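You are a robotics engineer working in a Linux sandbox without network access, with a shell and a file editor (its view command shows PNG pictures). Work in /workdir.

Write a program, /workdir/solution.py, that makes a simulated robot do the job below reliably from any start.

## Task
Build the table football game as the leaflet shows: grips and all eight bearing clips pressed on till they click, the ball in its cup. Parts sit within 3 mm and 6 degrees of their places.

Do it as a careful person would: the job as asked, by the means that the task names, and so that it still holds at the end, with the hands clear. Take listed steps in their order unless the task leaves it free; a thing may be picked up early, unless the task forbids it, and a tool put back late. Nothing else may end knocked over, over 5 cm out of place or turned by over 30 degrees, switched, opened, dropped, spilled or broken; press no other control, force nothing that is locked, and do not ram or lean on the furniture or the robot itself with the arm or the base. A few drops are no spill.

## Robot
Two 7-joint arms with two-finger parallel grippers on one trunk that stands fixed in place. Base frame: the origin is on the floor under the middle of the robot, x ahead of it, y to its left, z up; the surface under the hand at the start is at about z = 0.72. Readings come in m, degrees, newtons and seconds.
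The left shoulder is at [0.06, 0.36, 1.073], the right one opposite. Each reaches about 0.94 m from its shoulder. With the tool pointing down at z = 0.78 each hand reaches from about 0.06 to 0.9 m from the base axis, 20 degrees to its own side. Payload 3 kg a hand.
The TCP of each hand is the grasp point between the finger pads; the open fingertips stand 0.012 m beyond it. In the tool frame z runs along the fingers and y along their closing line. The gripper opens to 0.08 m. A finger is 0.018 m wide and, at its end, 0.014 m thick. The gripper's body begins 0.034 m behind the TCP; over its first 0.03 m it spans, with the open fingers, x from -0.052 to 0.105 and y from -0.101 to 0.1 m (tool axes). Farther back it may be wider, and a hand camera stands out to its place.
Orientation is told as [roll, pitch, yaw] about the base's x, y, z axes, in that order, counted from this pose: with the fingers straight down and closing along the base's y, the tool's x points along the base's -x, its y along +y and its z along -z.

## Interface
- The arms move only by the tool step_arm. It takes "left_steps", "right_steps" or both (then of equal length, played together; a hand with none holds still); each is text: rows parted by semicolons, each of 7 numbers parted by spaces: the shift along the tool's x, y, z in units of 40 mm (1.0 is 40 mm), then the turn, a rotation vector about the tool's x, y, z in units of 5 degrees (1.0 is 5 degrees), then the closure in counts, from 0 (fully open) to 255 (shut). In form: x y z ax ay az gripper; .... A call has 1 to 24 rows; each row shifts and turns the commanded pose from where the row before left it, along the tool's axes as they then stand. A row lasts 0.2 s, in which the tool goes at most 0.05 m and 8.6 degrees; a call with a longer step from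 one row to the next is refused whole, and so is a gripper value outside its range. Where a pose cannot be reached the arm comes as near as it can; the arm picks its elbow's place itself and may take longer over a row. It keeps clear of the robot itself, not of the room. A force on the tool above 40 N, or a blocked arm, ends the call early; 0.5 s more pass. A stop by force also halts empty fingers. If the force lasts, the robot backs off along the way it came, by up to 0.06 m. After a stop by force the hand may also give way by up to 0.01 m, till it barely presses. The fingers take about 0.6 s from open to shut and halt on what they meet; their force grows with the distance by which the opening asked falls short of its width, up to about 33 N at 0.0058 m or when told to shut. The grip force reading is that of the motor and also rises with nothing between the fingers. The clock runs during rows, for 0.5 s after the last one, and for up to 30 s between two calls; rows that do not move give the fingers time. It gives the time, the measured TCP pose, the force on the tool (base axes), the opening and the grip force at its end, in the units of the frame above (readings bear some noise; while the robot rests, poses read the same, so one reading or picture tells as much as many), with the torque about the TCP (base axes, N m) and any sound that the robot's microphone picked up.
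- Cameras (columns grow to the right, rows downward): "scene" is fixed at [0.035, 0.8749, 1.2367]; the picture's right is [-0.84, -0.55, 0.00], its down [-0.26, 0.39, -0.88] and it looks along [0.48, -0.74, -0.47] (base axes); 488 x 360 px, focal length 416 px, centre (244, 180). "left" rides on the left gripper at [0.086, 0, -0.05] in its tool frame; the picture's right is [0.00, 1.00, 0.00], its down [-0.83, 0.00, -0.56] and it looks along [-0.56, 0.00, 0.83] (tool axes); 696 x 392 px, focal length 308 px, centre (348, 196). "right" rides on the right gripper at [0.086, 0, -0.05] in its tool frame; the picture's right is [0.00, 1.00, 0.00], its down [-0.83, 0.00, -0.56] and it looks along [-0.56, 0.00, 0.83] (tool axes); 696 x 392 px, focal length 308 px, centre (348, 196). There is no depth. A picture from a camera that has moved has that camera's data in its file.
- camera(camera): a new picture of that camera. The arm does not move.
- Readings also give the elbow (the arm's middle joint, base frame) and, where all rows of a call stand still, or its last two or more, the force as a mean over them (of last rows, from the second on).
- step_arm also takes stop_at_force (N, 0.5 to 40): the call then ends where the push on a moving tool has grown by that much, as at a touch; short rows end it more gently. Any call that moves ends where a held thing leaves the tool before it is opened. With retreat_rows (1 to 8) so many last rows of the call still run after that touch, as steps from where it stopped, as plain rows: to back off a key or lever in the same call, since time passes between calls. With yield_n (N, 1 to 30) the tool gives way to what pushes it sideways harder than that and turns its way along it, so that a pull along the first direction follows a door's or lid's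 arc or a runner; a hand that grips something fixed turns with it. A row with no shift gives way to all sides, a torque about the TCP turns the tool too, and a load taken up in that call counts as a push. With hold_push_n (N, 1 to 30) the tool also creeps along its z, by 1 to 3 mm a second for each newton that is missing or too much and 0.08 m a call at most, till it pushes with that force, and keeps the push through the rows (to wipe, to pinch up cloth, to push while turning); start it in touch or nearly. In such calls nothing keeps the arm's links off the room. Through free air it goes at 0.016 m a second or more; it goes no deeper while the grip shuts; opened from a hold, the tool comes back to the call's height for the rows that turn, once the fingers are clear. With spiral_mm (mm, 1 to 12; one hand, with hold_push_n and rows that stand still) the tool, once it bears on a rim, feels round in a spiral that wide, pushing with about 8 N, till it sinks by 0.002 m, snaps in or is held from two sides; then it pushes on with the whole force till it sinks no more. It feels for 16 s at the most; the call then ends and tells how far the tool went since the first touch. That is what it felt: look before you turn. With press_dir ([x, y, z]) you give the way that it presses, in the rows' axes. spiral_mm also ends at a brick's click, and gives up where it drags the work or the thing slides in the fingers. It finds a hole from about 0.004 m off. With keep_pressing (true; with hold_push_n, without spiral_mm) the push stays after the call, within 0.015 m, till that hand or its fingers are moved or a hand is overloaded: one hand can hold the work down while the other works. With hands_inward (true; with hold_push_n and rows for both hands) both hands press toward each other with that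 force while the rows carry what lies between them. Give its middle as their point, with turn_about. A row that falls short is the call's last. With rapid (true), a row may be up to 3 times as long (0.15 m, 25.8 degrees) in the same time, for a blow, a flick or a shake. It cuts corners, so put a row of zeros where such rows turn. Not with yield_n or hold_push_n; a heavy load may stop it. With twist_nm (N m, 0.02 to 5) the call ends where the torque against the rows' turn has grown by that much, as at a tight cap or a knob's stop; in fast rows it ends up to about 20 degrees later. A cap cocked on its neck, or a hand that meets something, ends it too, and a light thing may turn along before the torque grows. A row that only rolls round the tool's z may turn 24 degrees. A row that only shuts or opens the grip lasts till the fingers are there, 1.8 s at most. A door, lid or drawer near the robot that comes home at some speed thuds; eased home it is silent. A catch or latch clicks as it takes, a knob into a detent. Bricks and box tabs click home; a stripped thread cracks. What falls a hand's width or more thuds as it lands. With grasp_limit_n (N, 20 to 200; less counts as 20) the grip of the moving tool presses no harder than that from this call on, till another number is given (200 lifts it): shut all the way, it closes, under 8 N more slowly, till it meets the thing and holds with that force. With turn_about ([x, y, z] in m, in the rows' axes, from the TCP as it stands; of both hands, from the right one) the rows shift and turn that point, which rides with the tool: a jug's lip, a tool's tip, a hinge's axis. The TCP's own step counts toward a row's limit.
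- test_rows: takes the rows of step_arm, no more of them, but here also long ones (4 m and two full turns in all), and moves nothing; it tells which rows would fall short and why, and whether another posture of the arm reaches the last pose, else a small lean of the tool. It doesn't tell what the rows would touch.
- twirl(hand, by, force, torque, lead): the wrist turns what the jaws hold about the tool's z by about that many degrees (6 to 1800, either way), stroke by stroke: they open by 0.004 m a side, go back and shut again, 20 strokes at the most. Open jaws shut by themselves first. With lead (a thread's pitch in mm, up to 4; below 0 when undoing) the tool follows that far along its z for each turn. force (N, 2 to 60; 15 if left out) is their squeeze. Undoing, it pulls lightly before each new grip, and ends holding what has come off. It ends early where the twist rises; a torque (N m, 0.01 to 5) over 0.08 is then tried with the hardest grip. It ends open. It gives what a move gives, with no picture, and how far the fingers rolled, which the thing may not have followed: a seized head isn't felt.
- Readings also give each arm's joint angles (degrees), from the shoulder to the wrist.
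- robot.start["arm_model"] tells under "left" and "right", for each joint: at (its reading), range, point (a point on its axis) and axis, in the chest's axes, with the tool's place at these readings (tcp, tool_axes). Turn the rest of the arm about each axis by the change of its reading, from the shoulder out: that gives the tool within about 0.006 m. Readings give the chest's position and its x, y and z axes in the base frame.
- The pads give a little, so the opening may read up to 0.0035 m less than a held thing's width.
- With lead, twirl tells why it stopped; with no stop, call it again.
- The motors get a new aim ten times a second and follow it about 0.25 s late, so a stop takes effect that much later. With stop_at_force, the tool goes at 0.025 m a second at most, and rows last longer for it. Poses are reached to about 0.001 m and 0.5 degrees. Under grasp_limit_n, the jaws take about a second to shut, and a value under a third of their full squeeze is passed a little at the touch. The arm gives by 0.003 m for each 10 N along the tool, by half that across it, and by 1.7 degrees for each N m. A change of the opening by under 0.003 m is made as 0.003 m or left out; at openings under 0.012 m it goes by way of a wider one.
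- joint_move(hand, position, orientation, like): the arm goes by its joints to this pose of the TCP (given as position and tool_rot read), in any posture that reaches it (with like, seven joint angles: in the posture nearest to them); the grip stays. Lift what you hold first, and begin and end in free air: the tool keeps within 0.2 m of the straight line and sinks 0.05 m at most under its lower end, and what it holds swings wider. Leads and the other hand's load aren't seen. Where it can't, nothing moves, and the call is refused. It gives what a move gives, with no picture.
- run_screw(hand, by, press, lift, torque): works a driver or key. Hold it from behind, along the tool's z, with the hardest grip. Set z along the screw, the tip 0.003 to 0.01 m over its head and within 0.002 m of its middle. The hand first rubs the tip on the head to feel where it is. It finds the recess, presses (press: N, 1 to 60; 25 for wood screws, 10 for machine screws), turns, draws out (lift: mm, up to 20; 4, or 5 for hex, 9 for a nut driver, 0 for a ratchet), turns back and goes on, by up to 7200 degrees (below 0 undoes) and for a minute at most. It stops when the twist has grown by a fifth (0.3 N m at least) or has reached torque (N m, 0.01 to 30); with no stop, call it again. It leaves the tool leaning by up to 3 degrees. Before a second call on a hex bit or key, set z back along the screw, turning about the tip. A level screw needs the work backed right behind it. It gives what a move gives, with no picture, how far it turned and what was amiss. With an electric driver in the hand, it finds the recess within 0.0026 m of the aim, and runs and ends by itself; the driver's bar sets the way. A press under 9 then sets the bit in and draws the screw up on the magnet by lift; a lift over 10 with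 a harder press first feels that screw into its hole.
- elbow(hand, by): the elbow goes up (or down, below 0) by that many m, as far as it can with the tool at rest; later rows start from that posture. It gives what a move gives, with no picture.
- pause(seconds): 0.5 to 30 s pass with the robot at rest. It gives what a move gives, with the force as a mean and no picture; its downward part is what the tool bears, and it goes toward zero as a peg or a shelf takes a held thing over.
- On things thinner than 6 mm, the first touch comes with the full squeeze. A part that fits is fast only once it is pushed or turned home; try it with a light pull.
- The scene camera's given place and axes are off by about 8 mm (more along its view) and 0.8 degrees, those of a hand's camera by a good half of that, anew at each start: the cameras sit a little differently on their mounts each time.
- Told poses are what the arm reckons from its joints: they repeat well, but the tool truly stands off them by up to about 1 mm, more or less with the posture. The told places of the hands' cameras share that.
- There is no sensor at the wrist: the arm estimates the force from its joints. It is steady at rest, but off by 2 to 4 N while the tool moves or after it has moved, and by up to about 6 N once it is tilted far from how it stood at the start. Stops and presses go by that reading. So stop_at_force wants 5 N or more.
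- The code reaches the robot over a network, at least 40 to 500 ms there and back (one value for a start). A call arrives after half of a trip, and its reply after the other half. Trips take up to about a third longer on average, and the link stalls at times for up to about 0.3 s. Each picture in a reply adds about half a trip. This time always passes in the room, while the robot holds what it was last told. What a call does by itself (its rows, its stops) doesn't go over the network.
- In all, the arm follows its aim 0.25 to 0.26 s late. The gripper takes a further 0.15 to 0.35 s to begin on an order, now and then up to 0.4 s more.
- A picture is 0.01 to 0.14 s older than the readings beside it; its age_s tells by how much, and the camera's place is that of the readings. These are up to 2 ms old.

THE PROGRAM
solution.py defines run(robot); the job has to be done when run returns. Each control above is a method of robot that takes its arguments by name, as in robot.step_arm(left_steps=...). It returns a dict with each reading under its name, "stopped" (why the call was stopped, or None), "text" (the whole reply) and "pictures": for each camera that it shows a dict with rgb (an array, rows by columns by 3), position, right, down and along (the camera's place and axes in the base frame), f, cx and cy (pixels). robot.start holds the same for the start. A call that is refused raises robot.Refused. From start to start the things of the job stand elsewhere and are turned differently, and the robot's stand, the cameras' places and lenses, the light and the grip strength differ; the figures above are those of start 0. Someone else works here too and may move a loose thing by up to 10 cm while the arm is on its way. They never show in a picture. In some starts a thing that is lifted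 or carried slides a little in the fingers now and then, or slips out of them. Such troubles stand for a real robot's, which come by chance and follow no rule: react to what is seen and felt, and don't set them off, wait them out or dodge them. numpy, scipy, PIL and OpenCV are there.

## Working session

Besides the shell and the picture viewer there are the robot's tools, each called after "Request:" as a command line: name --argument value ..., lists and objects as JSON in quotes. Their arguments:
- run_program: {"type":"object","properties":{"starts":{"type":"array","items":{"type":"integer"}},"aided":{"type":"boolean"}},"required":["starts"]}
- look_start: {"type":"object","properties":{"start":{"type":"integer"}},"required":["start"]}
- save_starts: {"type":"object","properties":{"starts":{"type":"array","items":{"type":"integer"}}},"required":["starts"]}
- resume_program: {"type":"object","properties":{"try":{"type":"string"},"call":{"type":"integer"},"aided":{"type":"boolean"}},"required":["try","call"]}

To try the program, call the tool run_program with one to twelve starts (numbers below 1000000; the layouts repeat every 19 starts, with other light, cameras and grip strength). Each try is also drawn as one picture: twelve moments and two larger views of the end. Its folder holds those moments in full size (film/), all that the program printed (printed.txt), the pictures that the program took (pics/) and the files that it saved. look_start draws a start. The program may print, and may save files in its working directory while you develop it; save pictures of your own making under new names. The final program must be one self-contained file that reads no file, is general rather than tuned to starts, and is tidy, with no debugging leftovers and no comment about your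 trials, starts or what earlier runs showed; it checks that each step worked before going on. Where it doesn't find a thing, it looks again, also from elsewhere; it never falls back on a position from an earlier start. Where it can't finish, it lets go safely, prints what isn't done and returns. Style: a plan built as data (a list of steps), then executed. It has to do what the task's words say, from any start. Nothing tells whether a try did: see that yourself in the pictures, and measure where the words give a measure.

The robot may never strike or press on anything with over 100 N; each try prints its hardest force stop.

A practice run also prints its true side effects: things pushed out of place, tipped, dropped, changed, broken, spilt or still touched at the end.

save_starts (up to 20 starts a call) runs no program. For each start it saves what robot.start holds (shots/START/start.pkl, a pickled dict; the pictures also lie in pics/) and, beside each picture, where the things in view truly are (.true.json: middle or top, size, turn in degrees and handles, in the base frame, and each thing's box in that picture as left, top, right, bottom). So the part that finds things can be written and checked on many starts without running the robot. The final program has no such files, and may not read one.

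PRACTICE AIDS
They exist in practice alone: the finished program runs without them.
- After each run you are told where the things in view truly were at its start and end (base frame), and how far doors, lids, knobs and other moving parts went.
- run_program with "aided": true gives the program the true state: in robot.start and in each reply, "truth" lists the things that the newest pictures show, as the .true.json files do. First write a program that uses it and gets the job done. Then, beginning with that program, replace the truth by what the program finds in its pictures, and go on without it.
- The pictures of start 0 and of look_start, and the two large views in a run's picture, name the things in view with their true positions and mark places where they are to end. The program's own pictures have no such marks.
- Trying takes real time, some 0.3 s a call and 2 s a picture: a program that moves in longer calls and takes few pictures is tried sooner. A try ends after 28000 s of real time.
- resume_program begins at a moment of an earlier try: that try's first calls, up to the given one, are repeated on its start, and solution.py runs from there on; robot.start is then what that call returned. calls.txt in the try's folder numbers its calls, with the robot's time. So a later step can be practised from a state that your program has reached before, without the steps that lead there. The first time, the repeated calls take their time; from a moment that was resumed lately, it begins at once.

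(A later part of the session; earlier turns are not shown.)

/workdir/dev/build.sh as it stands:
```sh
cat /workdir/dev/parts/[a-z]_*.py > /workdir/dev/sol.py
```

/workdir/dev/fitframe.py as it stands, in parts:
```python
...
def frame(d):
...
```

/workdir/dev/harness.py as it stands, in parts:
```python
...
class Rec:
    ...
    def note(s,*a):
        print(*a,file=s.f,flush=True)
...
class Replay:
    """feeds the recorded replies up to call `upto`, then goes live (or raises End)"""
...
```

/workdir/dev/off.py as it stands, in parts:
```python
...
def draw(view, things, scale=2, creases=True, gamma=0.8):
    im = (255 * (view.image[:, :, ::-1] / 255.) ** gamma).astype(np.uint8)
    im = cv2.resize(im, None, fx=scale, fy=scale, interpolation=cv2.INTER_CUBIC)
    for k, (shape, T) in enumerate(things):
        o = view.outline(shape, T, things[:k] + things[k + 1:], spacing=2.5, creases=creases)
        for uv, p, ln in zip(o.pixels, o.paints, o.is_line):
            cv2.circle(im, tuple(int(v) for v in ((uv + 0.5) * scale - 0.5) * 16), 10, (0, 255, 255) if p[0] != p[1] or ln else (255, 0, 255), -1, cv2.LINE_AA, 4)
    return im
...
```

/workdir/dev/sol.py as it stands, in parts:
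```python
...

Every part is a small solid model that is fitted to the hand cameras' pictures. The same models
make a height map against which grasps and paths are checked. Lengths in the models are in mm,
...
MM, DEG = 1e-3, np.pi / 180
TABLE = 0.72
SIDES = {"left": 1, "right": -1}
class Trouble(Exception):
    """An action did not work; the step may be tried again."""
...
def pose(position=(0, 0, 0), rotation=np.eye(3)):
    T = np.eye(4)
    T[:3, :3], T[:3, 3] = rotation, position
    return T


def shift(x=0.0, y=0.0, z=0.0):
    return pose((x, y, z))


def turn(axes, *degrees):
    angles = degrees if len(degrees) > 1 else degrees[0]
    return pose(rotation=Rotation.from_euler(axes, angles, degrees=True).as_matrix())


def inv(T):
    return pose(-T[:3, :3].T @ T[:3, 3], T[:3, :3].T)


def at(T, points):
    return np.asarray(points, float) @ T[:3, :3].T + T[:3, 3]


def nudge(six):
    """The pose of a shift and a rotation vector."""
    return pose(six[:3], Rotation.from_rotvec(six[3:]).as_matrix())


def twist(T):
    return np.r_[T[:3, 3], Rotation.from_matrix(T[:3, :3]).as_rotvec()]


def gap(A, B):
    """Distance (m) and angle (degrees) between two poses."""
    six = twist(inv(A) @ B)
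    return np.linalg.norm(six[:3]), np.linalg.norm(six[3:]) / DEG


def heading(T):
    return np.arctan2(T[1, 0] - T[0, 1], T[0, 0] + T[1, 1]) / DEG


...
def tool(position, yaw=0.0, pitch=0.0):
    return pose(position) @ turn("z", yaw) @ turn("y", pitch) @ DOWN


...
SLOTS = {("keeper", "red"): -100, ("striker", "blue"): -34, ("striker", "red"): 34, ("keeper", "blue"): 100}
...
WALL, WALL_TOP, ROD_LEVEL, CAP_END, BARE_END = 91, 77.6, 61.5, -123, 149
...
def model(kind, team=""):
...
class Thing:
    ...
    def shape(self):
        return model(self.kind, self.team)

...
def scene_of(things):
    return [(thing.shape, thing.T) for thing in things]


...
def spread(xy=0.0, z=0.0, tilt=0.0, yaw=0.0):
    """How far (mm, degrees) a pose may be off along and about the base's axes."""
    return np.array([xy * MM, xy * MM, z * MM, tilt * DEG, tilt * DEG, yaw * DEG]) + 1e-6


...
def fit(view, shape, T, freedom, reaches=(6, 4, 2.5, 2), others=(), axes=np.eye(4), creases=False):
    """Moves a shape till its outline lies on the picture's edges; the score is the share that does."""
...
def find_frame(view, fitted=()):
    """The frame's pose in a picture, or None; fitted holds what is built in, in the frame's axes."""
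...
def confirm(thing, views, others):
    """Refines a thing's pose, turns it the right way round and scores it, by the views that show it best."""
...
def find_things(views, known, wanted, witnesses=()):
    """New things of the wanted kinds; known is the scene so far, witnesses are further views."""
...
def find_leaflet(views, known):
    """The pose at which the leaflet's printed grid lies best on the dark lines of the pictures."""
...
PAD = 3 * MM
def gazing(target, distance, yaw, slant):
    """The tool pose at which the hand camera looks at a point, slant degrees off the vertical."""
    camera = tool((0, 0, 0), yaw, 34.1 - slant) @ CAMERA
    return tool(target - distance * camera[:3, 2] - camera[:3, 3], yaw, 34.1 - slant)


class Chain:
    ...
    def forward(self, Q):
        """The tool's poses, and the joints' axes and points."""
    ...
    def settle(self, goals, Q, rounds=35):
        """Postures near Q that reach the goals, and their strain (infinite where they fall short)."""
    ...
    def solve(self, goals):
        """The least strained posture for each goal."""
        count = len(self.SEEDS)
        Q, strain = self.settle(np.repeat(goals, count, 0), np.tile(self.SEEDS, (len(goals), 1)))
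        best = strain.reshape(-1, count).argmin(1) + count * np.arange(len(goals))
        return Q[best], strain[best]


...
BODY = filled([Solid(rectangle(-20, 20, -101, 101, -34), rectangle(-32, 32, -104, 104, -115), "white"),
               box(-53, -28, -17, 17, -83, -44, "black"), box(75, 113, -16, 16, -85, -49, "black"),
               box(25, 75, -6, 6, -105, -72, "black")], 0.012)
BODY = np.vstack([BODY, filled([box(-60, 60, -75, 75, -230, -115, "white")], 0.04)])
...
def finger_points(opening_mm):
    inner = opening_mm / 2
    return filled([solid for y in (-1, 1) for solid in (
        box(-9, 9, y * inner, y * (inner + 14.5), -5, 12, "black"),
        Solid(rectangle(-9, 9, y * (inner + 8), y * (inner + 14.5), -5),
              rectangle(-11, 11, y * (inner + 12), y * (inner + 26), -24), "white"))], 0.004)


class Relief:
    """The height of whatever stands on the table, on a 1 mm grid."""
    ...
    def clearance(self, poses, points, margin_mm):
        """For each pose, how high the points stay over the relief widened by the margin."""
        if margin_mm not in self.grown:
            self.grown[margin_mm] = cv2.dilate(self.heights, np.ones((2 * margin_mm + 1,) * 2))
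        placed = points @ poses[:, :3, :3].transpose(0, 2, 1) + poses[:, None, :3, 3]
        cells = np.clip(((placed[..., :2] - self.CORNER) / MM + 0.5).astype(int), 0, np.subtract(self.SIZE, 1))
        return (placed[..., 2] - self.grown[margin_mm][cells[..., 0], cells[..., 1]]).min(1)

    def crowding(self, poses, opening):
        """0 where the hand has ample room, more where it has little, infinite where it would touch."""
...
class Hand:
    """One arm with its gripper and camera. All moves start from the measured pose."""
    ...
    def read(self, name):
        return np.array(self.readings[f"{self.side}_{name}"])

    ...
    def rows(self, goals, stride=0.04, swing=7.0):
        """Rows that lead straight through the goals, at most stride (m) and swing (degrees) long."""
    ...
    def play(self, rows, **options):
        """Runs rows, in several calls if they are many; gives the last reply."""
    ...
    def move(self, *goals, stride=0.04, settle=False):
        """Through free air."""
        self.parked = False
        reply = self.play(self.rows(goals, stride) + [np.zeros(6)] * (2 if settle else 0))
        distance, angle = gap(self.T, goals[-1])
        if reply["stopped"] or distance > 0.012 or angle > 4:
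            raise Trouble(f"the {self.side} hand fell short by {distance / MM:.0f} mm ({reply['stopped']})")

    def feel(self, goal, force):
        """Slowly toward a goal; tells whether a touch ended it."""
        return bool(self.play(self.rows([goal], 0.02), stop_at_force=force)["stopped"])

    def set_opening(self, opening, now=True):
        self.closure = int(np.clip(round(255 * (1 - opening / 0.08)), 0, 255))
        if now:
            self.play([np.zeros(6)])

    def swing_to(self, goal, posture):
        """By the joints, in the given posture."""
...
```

```bash
cd /workdir; cat > dev/parts/f_grasps.py <<'E'
# ---------------------------------------------------------------- grasps and seats

PITCHES = (0, 12, 24, 35, -10, -20)
BORE = 26


@dataclass
class Grasp:
    T: np.ndarray
    width: float
    cost: float


def grasp_at(point, yaw, pitch, width, roll=0, cost=0.0):
    """The pads' middle lies at a point (mm) of the thing; pitch above 0 raises the camera."""
    T = tool(np.multiply(point, MM), yaw, pitch) @ turn("x", roll) @ shift(z=-PAD)
    return Grasp(T, width * MM, cost + (abs(pitch) + abs(roll)) / 25)


def pad_reach(pitch):
    """How far (mm) the pads' lowest corner lies under their middle."""
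    return 9 * (np.cos(pitch * DEG) + abs(np.sin(pitch * DEG)))


@cache
def building_grasps(kind):
    """The grasps, in a part's own axes, with which it can be built in."""
    ways = list(product((0, 180), PITCHES))
    if kind == "goal":
        return [grasp_at((x, 0, z), yaw, pitch, 57.6, cost=cost)
                for yaw, pitch in ways for x, z, cost in ((-7.5, 39, 0), (-10, 43, 0.4))]
    if kind == "clip":
        return [grasp_at((0, 0, pad_reach(pitch) + 4), yaw, pitch, 18.8) for yaw, pitch in ways]
    if kind == "grip":
        return [grasp_at((0, 8, pad_reach(pitch) - 6.5), yaw + 90, pitch, 20) for yaw, pitch in ways]
    if kind == "ball":
        return [grasp_at((0, 0, pad_reach(pitch) - 4), yaw, pitch, 20)
                for yaw, pitch in product(range(0, 360, 30), (0, 20))]
    return [grasp_at((0, y, 2), yaw, 0, 6, roll) for yaw, roll in product((90, -90), (0, 12, -12, 24, -24))
            for y in ((23,) if kind == "keeper" else (6,))]


def rod_seat(kind, team):
    return shift(SLOTS[kind, team] * MM, 0, ROD_LEVEL * MM) @ turn("z", 0 if team == "blue" else 180)


def seats(step):
    """The poses, in the frame's axes, at which a step's part may end, with a cost for each."""
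    if step.kind == "goal":
        return [(turn("z", 0 if step.team == "red" else 180) @ shift(-152.5 * MM, 0, 12.7 * MM), 0)]
    if step.kind == "clip":
        return [(shift(SLOTS[step.rod] * MM, step.wall * WALL * MM, 66.6 * MM) @ turn("z", yaw), 0) for yaw in (0, 180)]
    if step.kind == "grip":
        return [(rod_seat(*step.rod) @ shift(y=(BARE_END + 28 - BORE) * MM) @ turn("y", roll), abs(roll) / 20)
                for roll in (0, 15, -15, 30, -30)]
    if step.kind == "ball":
        return [(shift(0, WALL * MM, 90 * MM) @ turn("z", yaw), 0) for yaw in range(0, 360, 30)]
    return [(rod_seat(step.kind, step.team), 0)]


E
cat > dev/parts/g_shop.py <<'E'
# ---------------------------------------------------------------- the table and what is on it

LOOSE = {"goal", "grip", "clip", "ring", "ball"}
HOVER = 0.075
PLAY = {"goal": 0.012, "clip": 0.012, "grip": 0.012, "ball": 0.014, "keeper": 0.016, "striker": 0.016}


def raised(T, by):
    return shift(z=by) @ T


class Workshop:
    """Keeps track of everything on the table and moves the hands over it."""

    def __init__(self, robot):
        self.readings = dict(robot.start)
        self.hands = [Hand(robot, self.readings, side) for side in SIDES]
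        self.frame = None
        self.built = []
        self.things = []
        self.clutter = []

    def scene(self, without=None):
        things = scene_of(thing for thing in self.things if thing is not without)
        return things + (self.game() if self.frame else [])

    def game(self, T=None):
        T = self.frame.T if T is None else T
        return [(self.frame.shape, T)] + [(part.shape, T @ part.T) for part in self.built]

    def relief(self, without=None):
        return Relief(self.scene(without) + self.clutter)

    def other(self, hand):
        return self.hands[1 - self.hands.index(hand)]

    # ---- moving

    def travel(self, hand, goal, alone=True):
        """Up, over by the joints, and down to the goal."""
        if alone and not self.other(hand).parked:
            self.park(self.other(hand))
        relief, here = self.relief(), hand.T
        points = np.vstack([BODY, finger_points(80)] + ([at(hand.held.T, hand.held.shape.points)] if hand.held else []))
        distance, angle = gap(here, goal)
        if distance < 0.06 and angle < 30:
            path = np.array([here @ nudge(share * twist(inv(here) @ goal)) for share in np.linspace(0, 1, 8)])
            if relief.clearance(path, points, 3).min() > 0:
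                hand.move(goal, settle=True)
                return
        postures = np.vstack([np.radians(hand.read("joint angles")), hand.chain.solve(goal[None])[0]])
        for level in np.arange(TABLE + 0.15, TABLE + 0.45, 0.025):
            ends = np.array([raised(T, max(0, level - T[2, 3])) for T in (here, goal)])
            (start, end), strain = hand.chain.settle(ends, postures, 15)
            path = hand.chain.forward(np.linspace(start, end, 30))[0]
            if np.isfinite(strain[1]) and relief.clearance(path, points, 20).min() > 0.025:
                break
        else:
            raise Trouble(f"there is no clear way for the {hand.side} hand")
        if ends[0][2, 3] > here[2, 3] + 0.003:
            hand.move(ends[0])
        hand.swing_to(ends[1], end)
        hand.move(goal, settle=True)

    def park(self, hand):
        self.travel(hand, tool((0.4, SIDES[hand.side] * 0.52, 1.04)), alone=False)
        hand.parked = True

    def look_at(self, hand, target, distance, yaws, slants):
        """A picture of a point from the handiest of some directions, or None if there is none."""
        ways = list(product(yaws, slants))
        poses = np.array([gazing(np.array(target), distance, *way) for way in ways])
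        cost = hand.chain.solve(poses)[1] + self.relief().crowding(poses, 0.08) + 0.08 * np.arange(len(ways))
        if cost.min() > 6:
            return None
        hand.set_opening(0.08, now=False)
        self.travel(hand, poses[cost.argmin()])
        return hand.view()

    # ---- looking

    def survey(self):
        """Finds the frame, calibrates both cameras on it and lists what lies on the table."""
        views = {hand: [hand.view(self.readings["pictures"][hand.side])] for hand in self.hands}
        self.things = [find_leaflet([seen[0] for seen in views.values()], [])]
        places = [T for T in (find_frame(seen[0]) for seen in views.values()) if T is not None]
        self.frame = Thing("frame", "", places[0]) if places else None
        if not places:
            self.find_frame_again(self.hands[0])
        overviews = []
        for hand in self.hands:
            side = SIDES[hand.side]
            views[hand] += self.calibrate(hand)
            for ahead, slants in ((-0.04, (8, 16, 24)), (0.22, (24, 32, 40))):
                target = (self.frame.T[0, 3] + ahead, side * 0.36, TABLE)
                overviews.append(self.look_at(hand, target, 0.41, (0, side * 15), slants))
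            views[hand][0].T = views[hand][0].told @ hand.mount_error
        overviews, witnesses = [view for view in overviews if view], sum(views.values(), [])
        self.things = find_things(overviews, self.game(), {"rack"}, witnesses)
        self.things.append(find_leaflet(overviews + witnesses, self.scene()))
        self.things += find_things(overviews, self.scene(), LOOSE, witnesses)
        log('survey', ' '.join(f'{t.team[:1]}{t.kind}:{t.score:.2f}@{t.T[0,3]:.3f},{t.T[1,3]:.3f}' for t in self.things))  # DBG

    def calibrate(self, hand):
        side = SIDES[hand.side]
        for _ in range(3):
            middle = self.frame.T[:3, 3]
            views = [self.look_at(hand, middle, distance, [side * yaw for yaw in yaws], slants) for distance, yaws, slants in (
                (0.27, (40, 25), (36, 45)), (0.34, (0, -20), (5, 15, 25)),
                (0.27, (-85, -70), (25, 15, 35)), (0.3, (-160, -145), (10, 0, 20)))]
            views = [view for view in views if view]
            mount_error, T, worst = calibrate(views, self.frame.T)
            log('calibrated', hand.side, len(views), twist(mount_error) * 1000, T[:3, 3], heading(T), worst)  # DBG
            if len(views) > 2 and worst < 8:
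                hand.mount_error, self.frame.T = mount_error, T
                return views
            self.find_frame_again(hand)
        raise Trouble(f"the {hand.side} camera could not be calibrated")

    def find_frame_again(self, hand):
        side = SIDES[hand.side]
        x, y = self.frame.T[:2, 3] if self.frame else (0.55, 0)
        for target, yaws in (((x, y), (-60, -90, -30, 0)), ((x, y), (0, 30)), ((0.45, 0), (-30, 0)), ((0.7, 0), (-90, -120))):
            view = self.look_at(hand, (*target, TABLE), 0.38, [side * yaw for yaw in yaws], (15, 25, 34))
            T = view and find_frame(view, self.built)
            if T is not None:
                self.frame = Thing("frame", "", T)
                log('frame found again', T[:3, 3], heading(T))  # DBG
                return
        raise Trouble("the frame is not to be seen")

    def check_frame(self, hand, view):
        """Measures the frame in a close view; tells whether it was still about where it had been."""
        held = [(hand.held.shape, hand.T @ hand.held.T)] if hand.held else []
        others = scene_of(self.things) + self.game()[1:] + held
        result = fit(view, self.frame.shape, self.frame.T, spread(3, 1, 0.15, 1.5), (12, 8, 5, 3, 2, 2), others)
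        log('frame', f'{result.score:.2f}', result.count, twist(inv(self.frame.T) @ result.T) * 1000)  # DBG
        show(view, [(self.frame.shape, result.T)] + held, 'frame')  # DBG
        if result.score > 0.5:
            self.frame.T = shift(*result.T[:2, 3], TABLE) @ turn("z", heading(result.T))
            return result.T
        self.find_frame_again(hand)
        return None

    # ---- choosing and taking parts

    def choose(self, thing, step, hands):
        """The cheapest (cost, hand, grasp, seat) that takes a thing straight to its place."""
        relief, grasps, options = self.relief(thing), building_grasps(thing.kind), []
        opening = grasps[0].width + PLAY[thing.kind]
        picks = thing.T @ np.array([grasp.T for grasp in grasps])
        room = relief.crowding(picks, opening) + [grasp.cost for grasp in grasps]
        for hand in hands:
            pick_cost = room + self.reach(hand, picks, room)
            pairs = [(grasp, seat, cost + extra) for grasp, cost in zip(grasps, pick_cost) if np.isfinite(cost)
                     for seat, extra in seats(step)]
            pairs = sorted(pairs, key=lambda pair: pair[2])[:48]
            if pairs:
                puts = np.array([self.frame.T @ seat @ grasp.T for grasp, seat, _ in pairs])
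                put_room = relief.crowding(puts, grasps[0].width + 0.005)
                put_cost = put_room + self.reach(hand, puts, put_room)
                options += [(cost + extra, hand, grasp, seat) for (grasp, seat, cost), extra in zip(pairs, put_cost)]
        return min(options, key=lambda option: option[0], default=(np.inf, None, None, None))

    @staticmethod
    def reach(hand, poses, room):
        """The arm's strain at poses and above them; those without room are skipped."""
        cost, free = np.full(len(poses), np.inf), np.isfinite(room)
        if free.any():
            postures, strain = hand.chain.solve(poses[free])
            above = hand.chain.settle(raised(poses[free], 0.13), postures, 12)[1]
            cost[free] = np.maximum(strain, above)
        return cost

    def inspect(self, hand, thing, view):
        """Measures a loose thing in a close view; tells whether it is there."""
        others = self.scene(thing)
        before = thing.T  # DBG
        thing.T = fit(view, thing.shape, thing.T, spread(xy=4, z=0.3, yaw=8), (12, 8, 5), others).T
        thing.score = 0
        confirm(thing, [view], others)
        log('inspect', thing.kind, f'{thing.score:.2f}', getattr(thing, 'lead', ''), twist(inv(before) @ thing.T) * 1000)  # DBG
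        show(view, [(thing.shape, thing.T)], thing.kind)  # DBG
        return thing.score > 0.55

    def take(self, hand, thing, grasp):
        hand.set_opening(grasp.width + PLAY[thing.kind], now=False)
        goal = thing.T @ grasp.T
        hand.move(raised(goal, 0.05))
        if hand.feel(goal, 7):
            hand.move(raised(goal, HOVER))
            raise Trouble(f"the fingers met something over the {thing.kind}")
        hand.set_opening(0)
        held = inv(hand.T) @ thing.T
        log('held', twist(grasp.T @ held) * 1000, hand.opening)  # DBG
        held = inv(grasp.T) @ pose(at(grasp.T, (held[:3, 3] - inv(grasp.T)[:3, 3]) * [1, 0, 1]) - grasp.T[:3, 3])
        self.things.remove(thing)
        hand.held = Thing(thing.kind, thing.team, held)


@dataclass(frozen=True)
class Step:
    kind: str
    team: str = ""
    rod: tuple = ()
    wall: int = 0


E
cat > dev/parts/z_debug.py <<'E'
def log(*a): pass  # DBG
def show(*a): pass  # DBG
E
cat >> dev/harness.py <<'E'
def attach(sol,rec):
    import off
    def log(*a): rec.note('   #',*[np.round(x,4 if np.abs(x).max()<1.2 else 2).tolist() if isinstance(x,np.ndarray) else (round(x,4) if isinstance(x,float) else x) for x in a])
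    def show(view,things,name): cv2.imwrite(f'v{rec.count():03d}_{name}.jpg',off.draw(view,things,scale=2,creases=False)[::-1,::-1])
    sol.log,sol.show=log,show
class Quiet:
    pass
def start(robot,sol,folder=None,upto=None):
    rep=Replay(folder,upto,robot) if folder else None
    rec=Rec(rep or robot); rec.count=lambda: rec.n
    attach(sol,rec); return rec
E
sh dev/build.sh
cat > solution.py <<'E'
import sys; sys.path.insert(0,'/workdir/dev')
import sol,harness
from sol import *
def run(robot):
    robot=harness.start(robot,sol); log=sol.log
    shop=Workshop(robot); shop.survey()
    pickle=__import__('pickle')
    for step in (Step('goal','red'),):
        thing=max((t for t in shop.things if (t.kind,t.team)==(step.kind,step.team)),key=lambda t:t.score)
        cost,hand,grasp,seat=shop.choose(thing,step,shop.hands); log('choose',cost,hand.side,grasp.T[:3,3])
        hand.set_opening(0.08,now=False)
        shop.travel(hand,raised(thing.T@grasp.T,HOVER))
        shop.inspect(hand,thing,hand.view())
        shop.take(hand,thing,grasp)
        hand.move(raised(hand.T,0.05),settle=True); v=hand.view(); sol.show(v,[(hand.held.shape,hand.T@hand.held.T)],'held')
        for k in range(2):
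            shop.travel(hand,raised(shop.frame.T@seat@inv(hand.held.T),0.075))
            F=shop.check_frame(hand,hand.view())
            if F is not None: break
        hand.move(raised(F@seat@inv(hand.held.T),0.057),settle=True)
        F=shop.check_frame(hand,hand.view())
        goal=F@seat@inv(hand.held.T); log('goal',goal[:3,3]*1000)
        hand.move(raised(goal,0.056),settle=True)
        hand.feel(raised(goal,0.012),6)
        hand.view()
        r=hand.play(hand.rows([raised(goal,-0.003)],0.003),stop_at_force=6); print(r['text'])
        hand.view()
        hand.set_opening(0.07); hand.held=None
        hand.move(raised(goal,0.08),settle=True)
        v=hand.view(); r=fit(v,model('goal','red'),F@seat,spread(2,2,2,2),others=shop.game()); log('placed',r.score,twist(inv(F@seat)@r.T)*1000)
        sol.show(v,[(model('goal','red'),r.T)],'placed')
E
```

```text
(no output)
```

Request:
run_program --starts '[0]'

```text
start 0: the program crashed; ended at 55 s after 40 calls; force stops 0; side effects: none; picture: runs/011_start0/film.png
truly, at the start (base frame, m): table football frame middle [0.498, 0.045, 0.763], turned -91.0 degrees; keeper rod middle [0.54, -0.338, 0.763], turned 90.0 degrees; striker rod middle [0.6, -0.338, 0.763], turned -90.0 degrees; red goal middle [0.587, -0.155, 0.744], turned 88.0 degrees; striker rod middle [0.54, 0.358, 0.763], turned 90.0 degrees; keeper rod middle [0.6, 0.358, 0.763], turned -90.0 degrees; blue goal middle [0.391, 0.344, 0.744], turned 151.0 degrees; game ball middle [0.695, 0.374, 0.73], turned 124.0 degrees; rod grip middle [0.448, -0.315, 0.73], turned 137.0 degrees; rod grip middle [0.32, -0.267, 0.73], turned 157.0 degrees; bearing clip middle [0.428, -0.203, 0.729], turned -38.0 degrees;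 bearing clip middle [0.482, -0.132, 0.729], turned 164.0 degrees; bearing clip middle [0.396, -0.283, 0.729], turned -104.0 degrees; bearing clip middle [0.488, -0.389, 0.729], turned -61.0 degrees; rod grip middle [0.453, 0.271, 0.73], turned -61.0 degrees; rod grip middle [0.427, 0.448, 0.73], turned -55.0 degrees
truly, at the end (base frame, m): table football frame middle [0.498, 0.045, 0.763], turned -91.0 degrees; keeper rod middle [0.54, -0.338, 0.763], turned 90.0 degrees; striker rod middle [0.6, -0.338, 0.763], turned -90.0 degrees; red goal middle [0.587, -0.155, 0.744], turned 88.0 degrees; striker rod middle [0.54, 0.358, 0.763], turned 90.0 degrees; keeper rod middle [0.6, 0.358, 0.763], turned -90.0 degrees; blue goal middle [0.391, 0.344, 0.744], turned 151.0 degrees; game ball middle [0.695, 0.374, 0.73], turned 124.0 degrees; rod grip middle [0.448, -0.315, 0.73], turned 137.0 degrees; rod grip middle [0.32, -0.267, 0.73], turned 157.0 degrees; bearing clip middle [0.428, -0.203, 0.729], turned -38.0 degrees; bearing clip middle [0.396, -0.283, 0.729], turned -104.0 degrees; bearing clip middle [0.488, -0.389, 0.729], turned -61.0 degrees; rod grip middle [0.453, 0.271, 0.73], turned -61.0 degrees; rod grip middle [0.427, 0.448, 0.73], turned -55.0 degrees; bearing clip middle [0.673, 0.22, 0.729], turned 23.0 degrees
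Traceback (most recent call last):
  File "solution.py", line 10, in run
    cost,hand,grasp,seat=shop.choose(thing,step,shop.hands); log('choose',cost,hand.side,grasp.T[:3,3])
                                                                               ^^^^^^^^^
AttributeError: 'NoneType' object has no attribute 'side'
```

```bash
cd /workdir && ls dev dev/parts runs && wc -l dev/parts/*.py && cat dev/build.sh && cat solution.py
```

```text
dev:
__pycache__
arm.py
base.py
base2.py
build.sh
fitdims.py
fitframe.py
fitrod.py
harness.py
mont.py
off.py
parts
sol.py
t_cal.py
t_find.py
vis.py

dev/parts:
a_geometry.py
b_models.py
c_vision.py
d_find.py
e_arm.py
f_grasps.py
g_shop.py
z_debug.py

runs:
002_start1
003_start0
004_start0
005_start0
006_start0
007_start0
008_start0
008_start1
008_start10
008_start11
008_start2
008_start3
008_start4
008_start5
008_start6
008_start7
008_start8
008_start9
009_start12
009_start13
009_start14
009_start15
009_start16
009_start17
009_start18
010_start0
011_start0
   75 dev/parts/a_geometry.py
  177 dev/parts/b_models.py
  267 dev/parts/c_vision.py
  175 dev/parts/d_find.py
  201 dev/parts/e_arm.py
   60 dev/parts/f_grasps.py
  208 dev/parts/g_shop.py
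    2 dev/parts/z_debug.py
 1165 total
cat /workdir/dev/parts/[a-z]_*.py > /workdir/dev/sol.py
import sys; sys.path.insert(0,'/workdir/dev')
import sol,harness
from sol import *
def run(robot):
    robot=harness.start(robot,sol); log=sol.log
    shop=Workshop(robot); shop.survey()
    pickle=__import__('pickle')
    for step in (Step('goal','red'),):
        thing=max((t for t in shop.things if (t.kind,t.team)==(step.kind,step.team)),key=lambda t:t.score)
        cost,hand,grasp,seat=shop.choose(thing,step,shop.hands); log('choose',cost,hand.side,grasp.T[:3,3])
        hand.set_opening(0.08,now=False)
        shop.travel(hand,raised(thing.T@grasp.T,HOVER))
        shop.inspect(hand,thing,hand.view())
        shop.take(hand,thing,grasp)
        hand.move(raised(hand.T,0.05),settle=True); v=hand.view(); sol.show(v,[(hand.held.shape,hand.T@hand.held.T)],'held')
        for k in range(2):
            shop.travel(hand,raised(shop.frame.T@seat@inv(hand.held.T),0.075))
            F=shop.check_frame(hand,hand.view())
            if F is not None: break
        hand.move(raised(F@seat@inv(hand.held.T),0.057),settle=True)
        F=shop.check_frame(hand,hand.view())
        goal=F@seat@inv(hand.held.T); log('goal',goal[:3,3]*1000)
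        hand.move(raised(goal,0.056),settle=True)
        hand.feel(raised(goal,0.012),6)
        hand.view()
        r=hand.play(hand.rows([raised(goal,-0.003)],0.003),stop_at_force=6); print(r['text'])
        hand.view()
        hand.set_opening(0.07); hand.held=None
        hand.move(raised(goal,0.08),settle=True)
        v=hand.view(); r=fit(v,model('goal','red'),F@seat,spread(2,2,2,2),others=shop.game()); log('placed',r.score,twist(inv(F@seat)@r.T)*1000)
        sol.show(v,[(model('goal','red'),r.T)],'placed')
```

```bash
cd /workdir/dev/parts && cat a_geometry.py b_models.py
```

```text
"""Builds the table football game in the leaflet's order: goals, rods, bearing clips, grips, ball.

Every part is a small solid model that is fitted to the hand cameras' pictures. The same models
make a height map against which grasps and paths are checked. Lengths in the models are in mm,
all others in m; poses are 4 x 4 matrices in the base frame unless said otherwise.
"""
from dataclasses import dataclass
from functools import cache, cached_property
from itertools import product

import cv2
import numpy as np
from scipy.optimize import least_squares
from scipy.spatial.transform import Rotation

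MM, DEG = 1e-3, np.pi / 180
TABLE = 0.72
SIDES = {"left": 1, "right": -1}


class Trouble(Exception):
    """An action did not work; the step may be tried again."""


# ---------------------------------------------------------------- poses

def pose(position=(0, 0, 0), rotation=np.eye(3)):
    T = np.eye(4)
    T[:3, :3], T[:3, 3] = rotation, position
    return T


def shift(x=0.0, y=0.0, z=0.0):
    return pose((x, y, z))


def turn(axes, *degrees):
    angles = degrees if len(degrees) > 1 else degrees[0]
    return pose(rotation=Rotation.from_euler(axes, angles, degrees=True).as_matrix())


def inv(T):
    return pose(-T[:3, :3].T @ T[:3, 3], T[:3, :3].T)


def at(T, points):
    return np.asarray(points, float) @ T[:3, :3].T + T[:3, 3]


def nudge(six):
    """The pose of a shift and a rotation vector."""
    return pose(six[:3], Rotation.from_rotvec(six[3:]).as_matrix())


def twist(T):
    return np.r_[T[:3, 3], Rotation.from_matrix(T[:3, :3]).as_rotvec()]


def gap(A, B):
    """Distance (m) and angle (degrees) between two poses."""
    six = twist(inv(A) @ B)
    return np.linalg.norm(six[:3]), np.linalg.norm(six[3:]) / DEG


def heading(T):
    return np.arctan2(T[1, 0] - T[0, 1], T[0, 0] + T[1, 1]) / DEG


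DOWN = turn("y", 180)


def tool(position, yaw=0.0, pitch=0.0):
    return pose(position) @ turn("z", yaw) @ turn("y", pitch) @ DOWN


# ---------------------------------------------------------------- solid models

# The edges of what is "shiny" (steel, goal posts) are not used for fitting.
PAINTS = {"table": (125, 130, 128), "wood": (185, 150, 100), "green": (35, 105, 45), "red": (170, 35, 42),
          "blue": (40, 72, 160), "black": (40, 40, 43), "white": (215, 215, 212), "shiny": (170, 172, 176)}
PAINT = {name: number for number, name in enumerate(PAINTS)}
RGB = np.array(list(PAINTS.values()), float)


class Solid:
    """The convex body between two like polygons."""

    def __init__(self, first, second, paint):
        a, b = np.array(first, float) * MM, np.array(second, float) * MM
        a_next, b_next, n = np.roll(a, -1, 0), np.roll(b, -1, 0), len(a)
        self.paint = PAINT[paint]
        self.points = np.vstack([a, b])
        self.middle = self.points.mean(0)
        self.radius = np.linalg.norm(self.points - self.middle, axis=1).max()
        lids = [np.cross(p[1] - p[0], p[2] - p[0]) for p in (a, b)]
        normals, on_face = np.vstack([np.cross(a_next - a, b - a), *lids]), np.vstack([a, a[0], b[0]])
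        outward = np.sign(((on_face - self.middle) * normals).sum(1))
        self.normals = normals * (outward / np.linalg.norm(normals, axis=1))[:, None]
        self.offsets = (self.normals * on_face).sum(1)
        self.edges = np.vstack([np.stack(ends, 1) for ends in ((a, a_next), (b, b_next), (a, b))])
        k = np.arange(n)
        self.edge_faces = np.c_[np.tile(k, 3), np.r_[np.full(n, n), np.full(n, n + 1), (k - 1) % n]]


class Shape:
    """Solids and white painted lines."""

    def __init__(self, solids, lines=()):
        lines = np.array(lines, float).reshape(-1, 2, 3) * MM
        self.solids = solids
        self.points = np.vstack([s.points for s in solids])
        self.middle = (self.points.min(0) + self.points.max(0)) / 2
        self.edges = np.vstack([s.edges for s in solids] + [lines])
        self.edge_normals = np.vstack([s.normals[s.edge_faces] for s in solids]
                                      + [np.tile([0, 0, 1.0], (len(lines), 2, 1))])
        self.is_line = np.arange(len(self.edges)) >= len(self.edges) - len(lines)


def rectangle(x0, x1, y0, y1, z):
    return [(x0, y0, z), (x1, y0, z), (x1, y1, z), (x0, y1, z)]


def box(x0, x1, y0, y1, z0, z1, paint):
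    return Solid(rectangle(x0, x1, y0, y1, z0), rectangle(x0, x1, y0, y1, z1), paint)


def drum(axis, start, end, radius, paint, centre=(0, 0), sides=16, end_radius=None):
    """A prism or cone along an axis (0, 1 or 2); the radius is that across its flats."""
    angles = (np.arange(sides) + 0.5) * 2 * np.pi / sides
    unit = np.c_[np.cos(angles), np.sin(angles)] / np.cos(np.pi / sides) ** (1 if sides <= 8 else 0.5)
    return Solid(np.insert(centre + radius * unit, axis, start, axis=1),
                 np.insert(centre + (end_radius or radius) * unit, axis, end, axis=1), paint)


SLOTS = {("keeper", "red"): -100, ("striker", "blue"): -34, ("striker", "red"): 34, ("keeper", "blue"): 100}
MEN = {"keeper": (0,), "striker": (-33, 33)}
WALL, WALL_TOP, ROD_LEVEL, CAP_END, BARE_END = 91, 77.6, 61.5, -123, 149


def frame_model():
    """x runs to the blue end, y to the wall with the cup, z up from the table."""
    solids = [box(-173, 173, -97, 97, 0, 12.7, "wood"), box(-135.3, 135.3, -85, 85, 12.7, 15.7, "green"),
              drum(2, WALL_TOP, 86, 12.4, "black", (0, WALL), 20)]
    angles = np.linspace(0, 2 * np.pi, 41)
    circle = 28.2 * np.c_[np.cos(angles), np.sin(angles)]
    lines = [((0, -80.9), (0, 80.9)), *zip(circle[:-1], circle[1:])]
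    for y in (-1, 1):
        solids.append(box(-147, 147, y * 85.03, y * 97.03, 12.7, 58.5, "wood"))
        for half, low, high in ((3.64, 58.5, 66.7), (7.17, 66.7, WALL_TOP)):
            cuts = [-147, *(slot + k * half for slot in SLOTS.values() for k in (-1, 1)), 147]
            solids += [box(a, b, y * 85.03, y * 97.03, low, high, "wood") for a, b in zip(cuts[::2], cuts[1::2])]
        lines.append(((-132.9, y * 80.9), (132.9, y * 80.9)))
    for x, team in ((-1, "red"), (1, "blue")):
        solids += [box(x * 169.6, x * 173, -29.8, 29.8, 12.7, 20.4, team),
                   box(x * 91, x * 131.8, -45.8, 45.8, 15.7, 15.72, team)]
        lines.append(((x * 89.9, -46.9), (x * 89.9, 46.9)))
        for y in (-1, 1):
            solids += [box(x * 135.3, x * 147, y * 29.8, y * 85, 12.7, 65.4, team),
                       box(x * 147, x * 173, y * 29.8, y * 33.5, 12.7, 20.4, team)]
            lines += [((x * 89.9, y * 46.9), (x * 132.9, y * 46.9)), ((x * 132.9, y * 50), (x * 132.9, y * 80.9))]
    return Shape(solids, [[(*end, 15.75) for end in line] for line in lines])


def rack_model():
    return Shape([box(-50, 50, -100, 100, 0, 4.3, "wood"),
                  *(box(-50, 50, y * 83.4, y * 93, 4.3, 52, "wood") for y in (-1, 1)),
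                  *(box(a, b, y * 83.4, y * 93, 52, 59, "wood")
                    for y in (-1, 1) for a, b in ((-50, -33.6), (-26.4, 26.4), (33.6, 50)))])


def rod_model(men, team):
    """y runs along the axis to the bare end, z to the men's heads."""
    solids = [drum(1, CAP_END + 6.7, BARE_END, 3, "shiny", sides=12), drum(1, CAP_END, CAP_END + 6.7, 5, "black"),
              *(drum(1, y - 5, y + 5, 6.8, "black") for y in (-58.2, 58.2))]
    for y in men:
        solids += [box(-5.4, 5.4, y - 8.6, y + 8.6, -12, 9.5, team), box(-2.4, 2.4, y - 3.8, y + 3.8, -35.3, -21.6, team),
                   box(-4.3, 4.3, y - 6.3, y + 6.3, -21.6, -12, "white"), box(-3.4, 3.4, y - 6.2, y + 6.2, -43, -35.3, "black"),
                   drum(2, 9.5, 16.5, 5.3, "white", (0, y), 10), drum(2, 16.5, 20, 5.3, "white", (0, y), 10, 2)]
    return Shape(solids)


def goal_model(team):
    """The mouth faces +x."""
    return Shape([box(-16.5, 12.7, -28.8, 28.8, 44, 47.6, team), box(-16.5, -13.7, -26.1, 26.1, 0, 44, team),
                  *(box(-16.5, 12.7, y * 26.1, y * 28.8, 0, 44, team) for y in (-1, 1)),
                  *(box(12.7, 16.5, y * 25, y * 28.8, 0, 44, "shiny") for y in (-1, 1)),
                  box(12.7, 16.5, -28.8, 28.8, 44, 47.6, "shiny")])


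def clip_model():
    """x runs along the wall that it straddles."""
    return Shape([box(-13, 13, -9.4, 9.4, 11, 17, "black"), box(-6.75, 6.75, -6.2, 6.2, 0, 11, "black"),
                  Solid(rectangle(-13, 13, -9.4, 9.4, 17), rectangle(-12, 12, -8.4, 8.4, 18), "black"),
                  *(box(-13, 13, y * 6.6, y * 9.4, 0, 11, "black") for y in (-1, 1))])


def grip_model(team):
    """The bore opens toward -y."""
    return Shape([drum(1, -28, 24, 10, team, sides=8), drum(1, 24, 28, 10, team, sides=8, end_radius=8)])


def ball_model():
    angles = np.radians(np.linspace(-80, 80, 9))
    heights, radii = 10.05 * np.sin(angles), 10.05 * np.cos(angles)
    return Shape([drum(2, heights[k], heights[k + 1], radii[k], "white", end_radius=radii[k + 1]) for k in range(8)])


def leaflet_model():
    """A board that leans back from its lower edge, in strips for the height map."""
    return Shape([Solid(rectangle(0.5 * w, 0.5 * w + 20, -213, 213, 0), rectangle(0.5 * w, 0.5 * w + 20, -213, 213, 0.866 * w + 9), "white")
                  for w in range(0, 307, 10)])


@cache
def model(kind, team=""):
    if kind in MEN:
        return rod_model(MEN[kind], team)
    if kind == "ring":
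        return Shape([drum(2, 0, 8.4, 12.4, "black", sides=20)])
    if team:
        return {"goal": goal_model, "grip": grip_model}[kind](team)
    return {"frame": frame_model, "rack": rack_model, "clip": clip_model, "ball": ball_model,
            "leaflet": leaflet_model}[kind]()


def fingers_model(opening):
    """A generous hull of the fingers, in the tool frame."""
    inner = opening / MM / 2
    return Shape([Solid(rectangle(-10, 10, y * inner, y * (inner + 17), 13),
                        rectangle(-14, 14, y * inner, y * (inner + 36), -40), "black") for y in (-1, 1)])


@dataclass(eq=False)
class Thing:
    kind: str
    team: str
    T: np.ndarray
    score: float = 0.0

    @property
    def shape(self):
        return model(self.kind, self.team)

    @property
    def middle(self):
        return at(self.T, self.shape.middle)


def scene_of(things):
    return [(thing.shape, thing.T) for thing in things]
```

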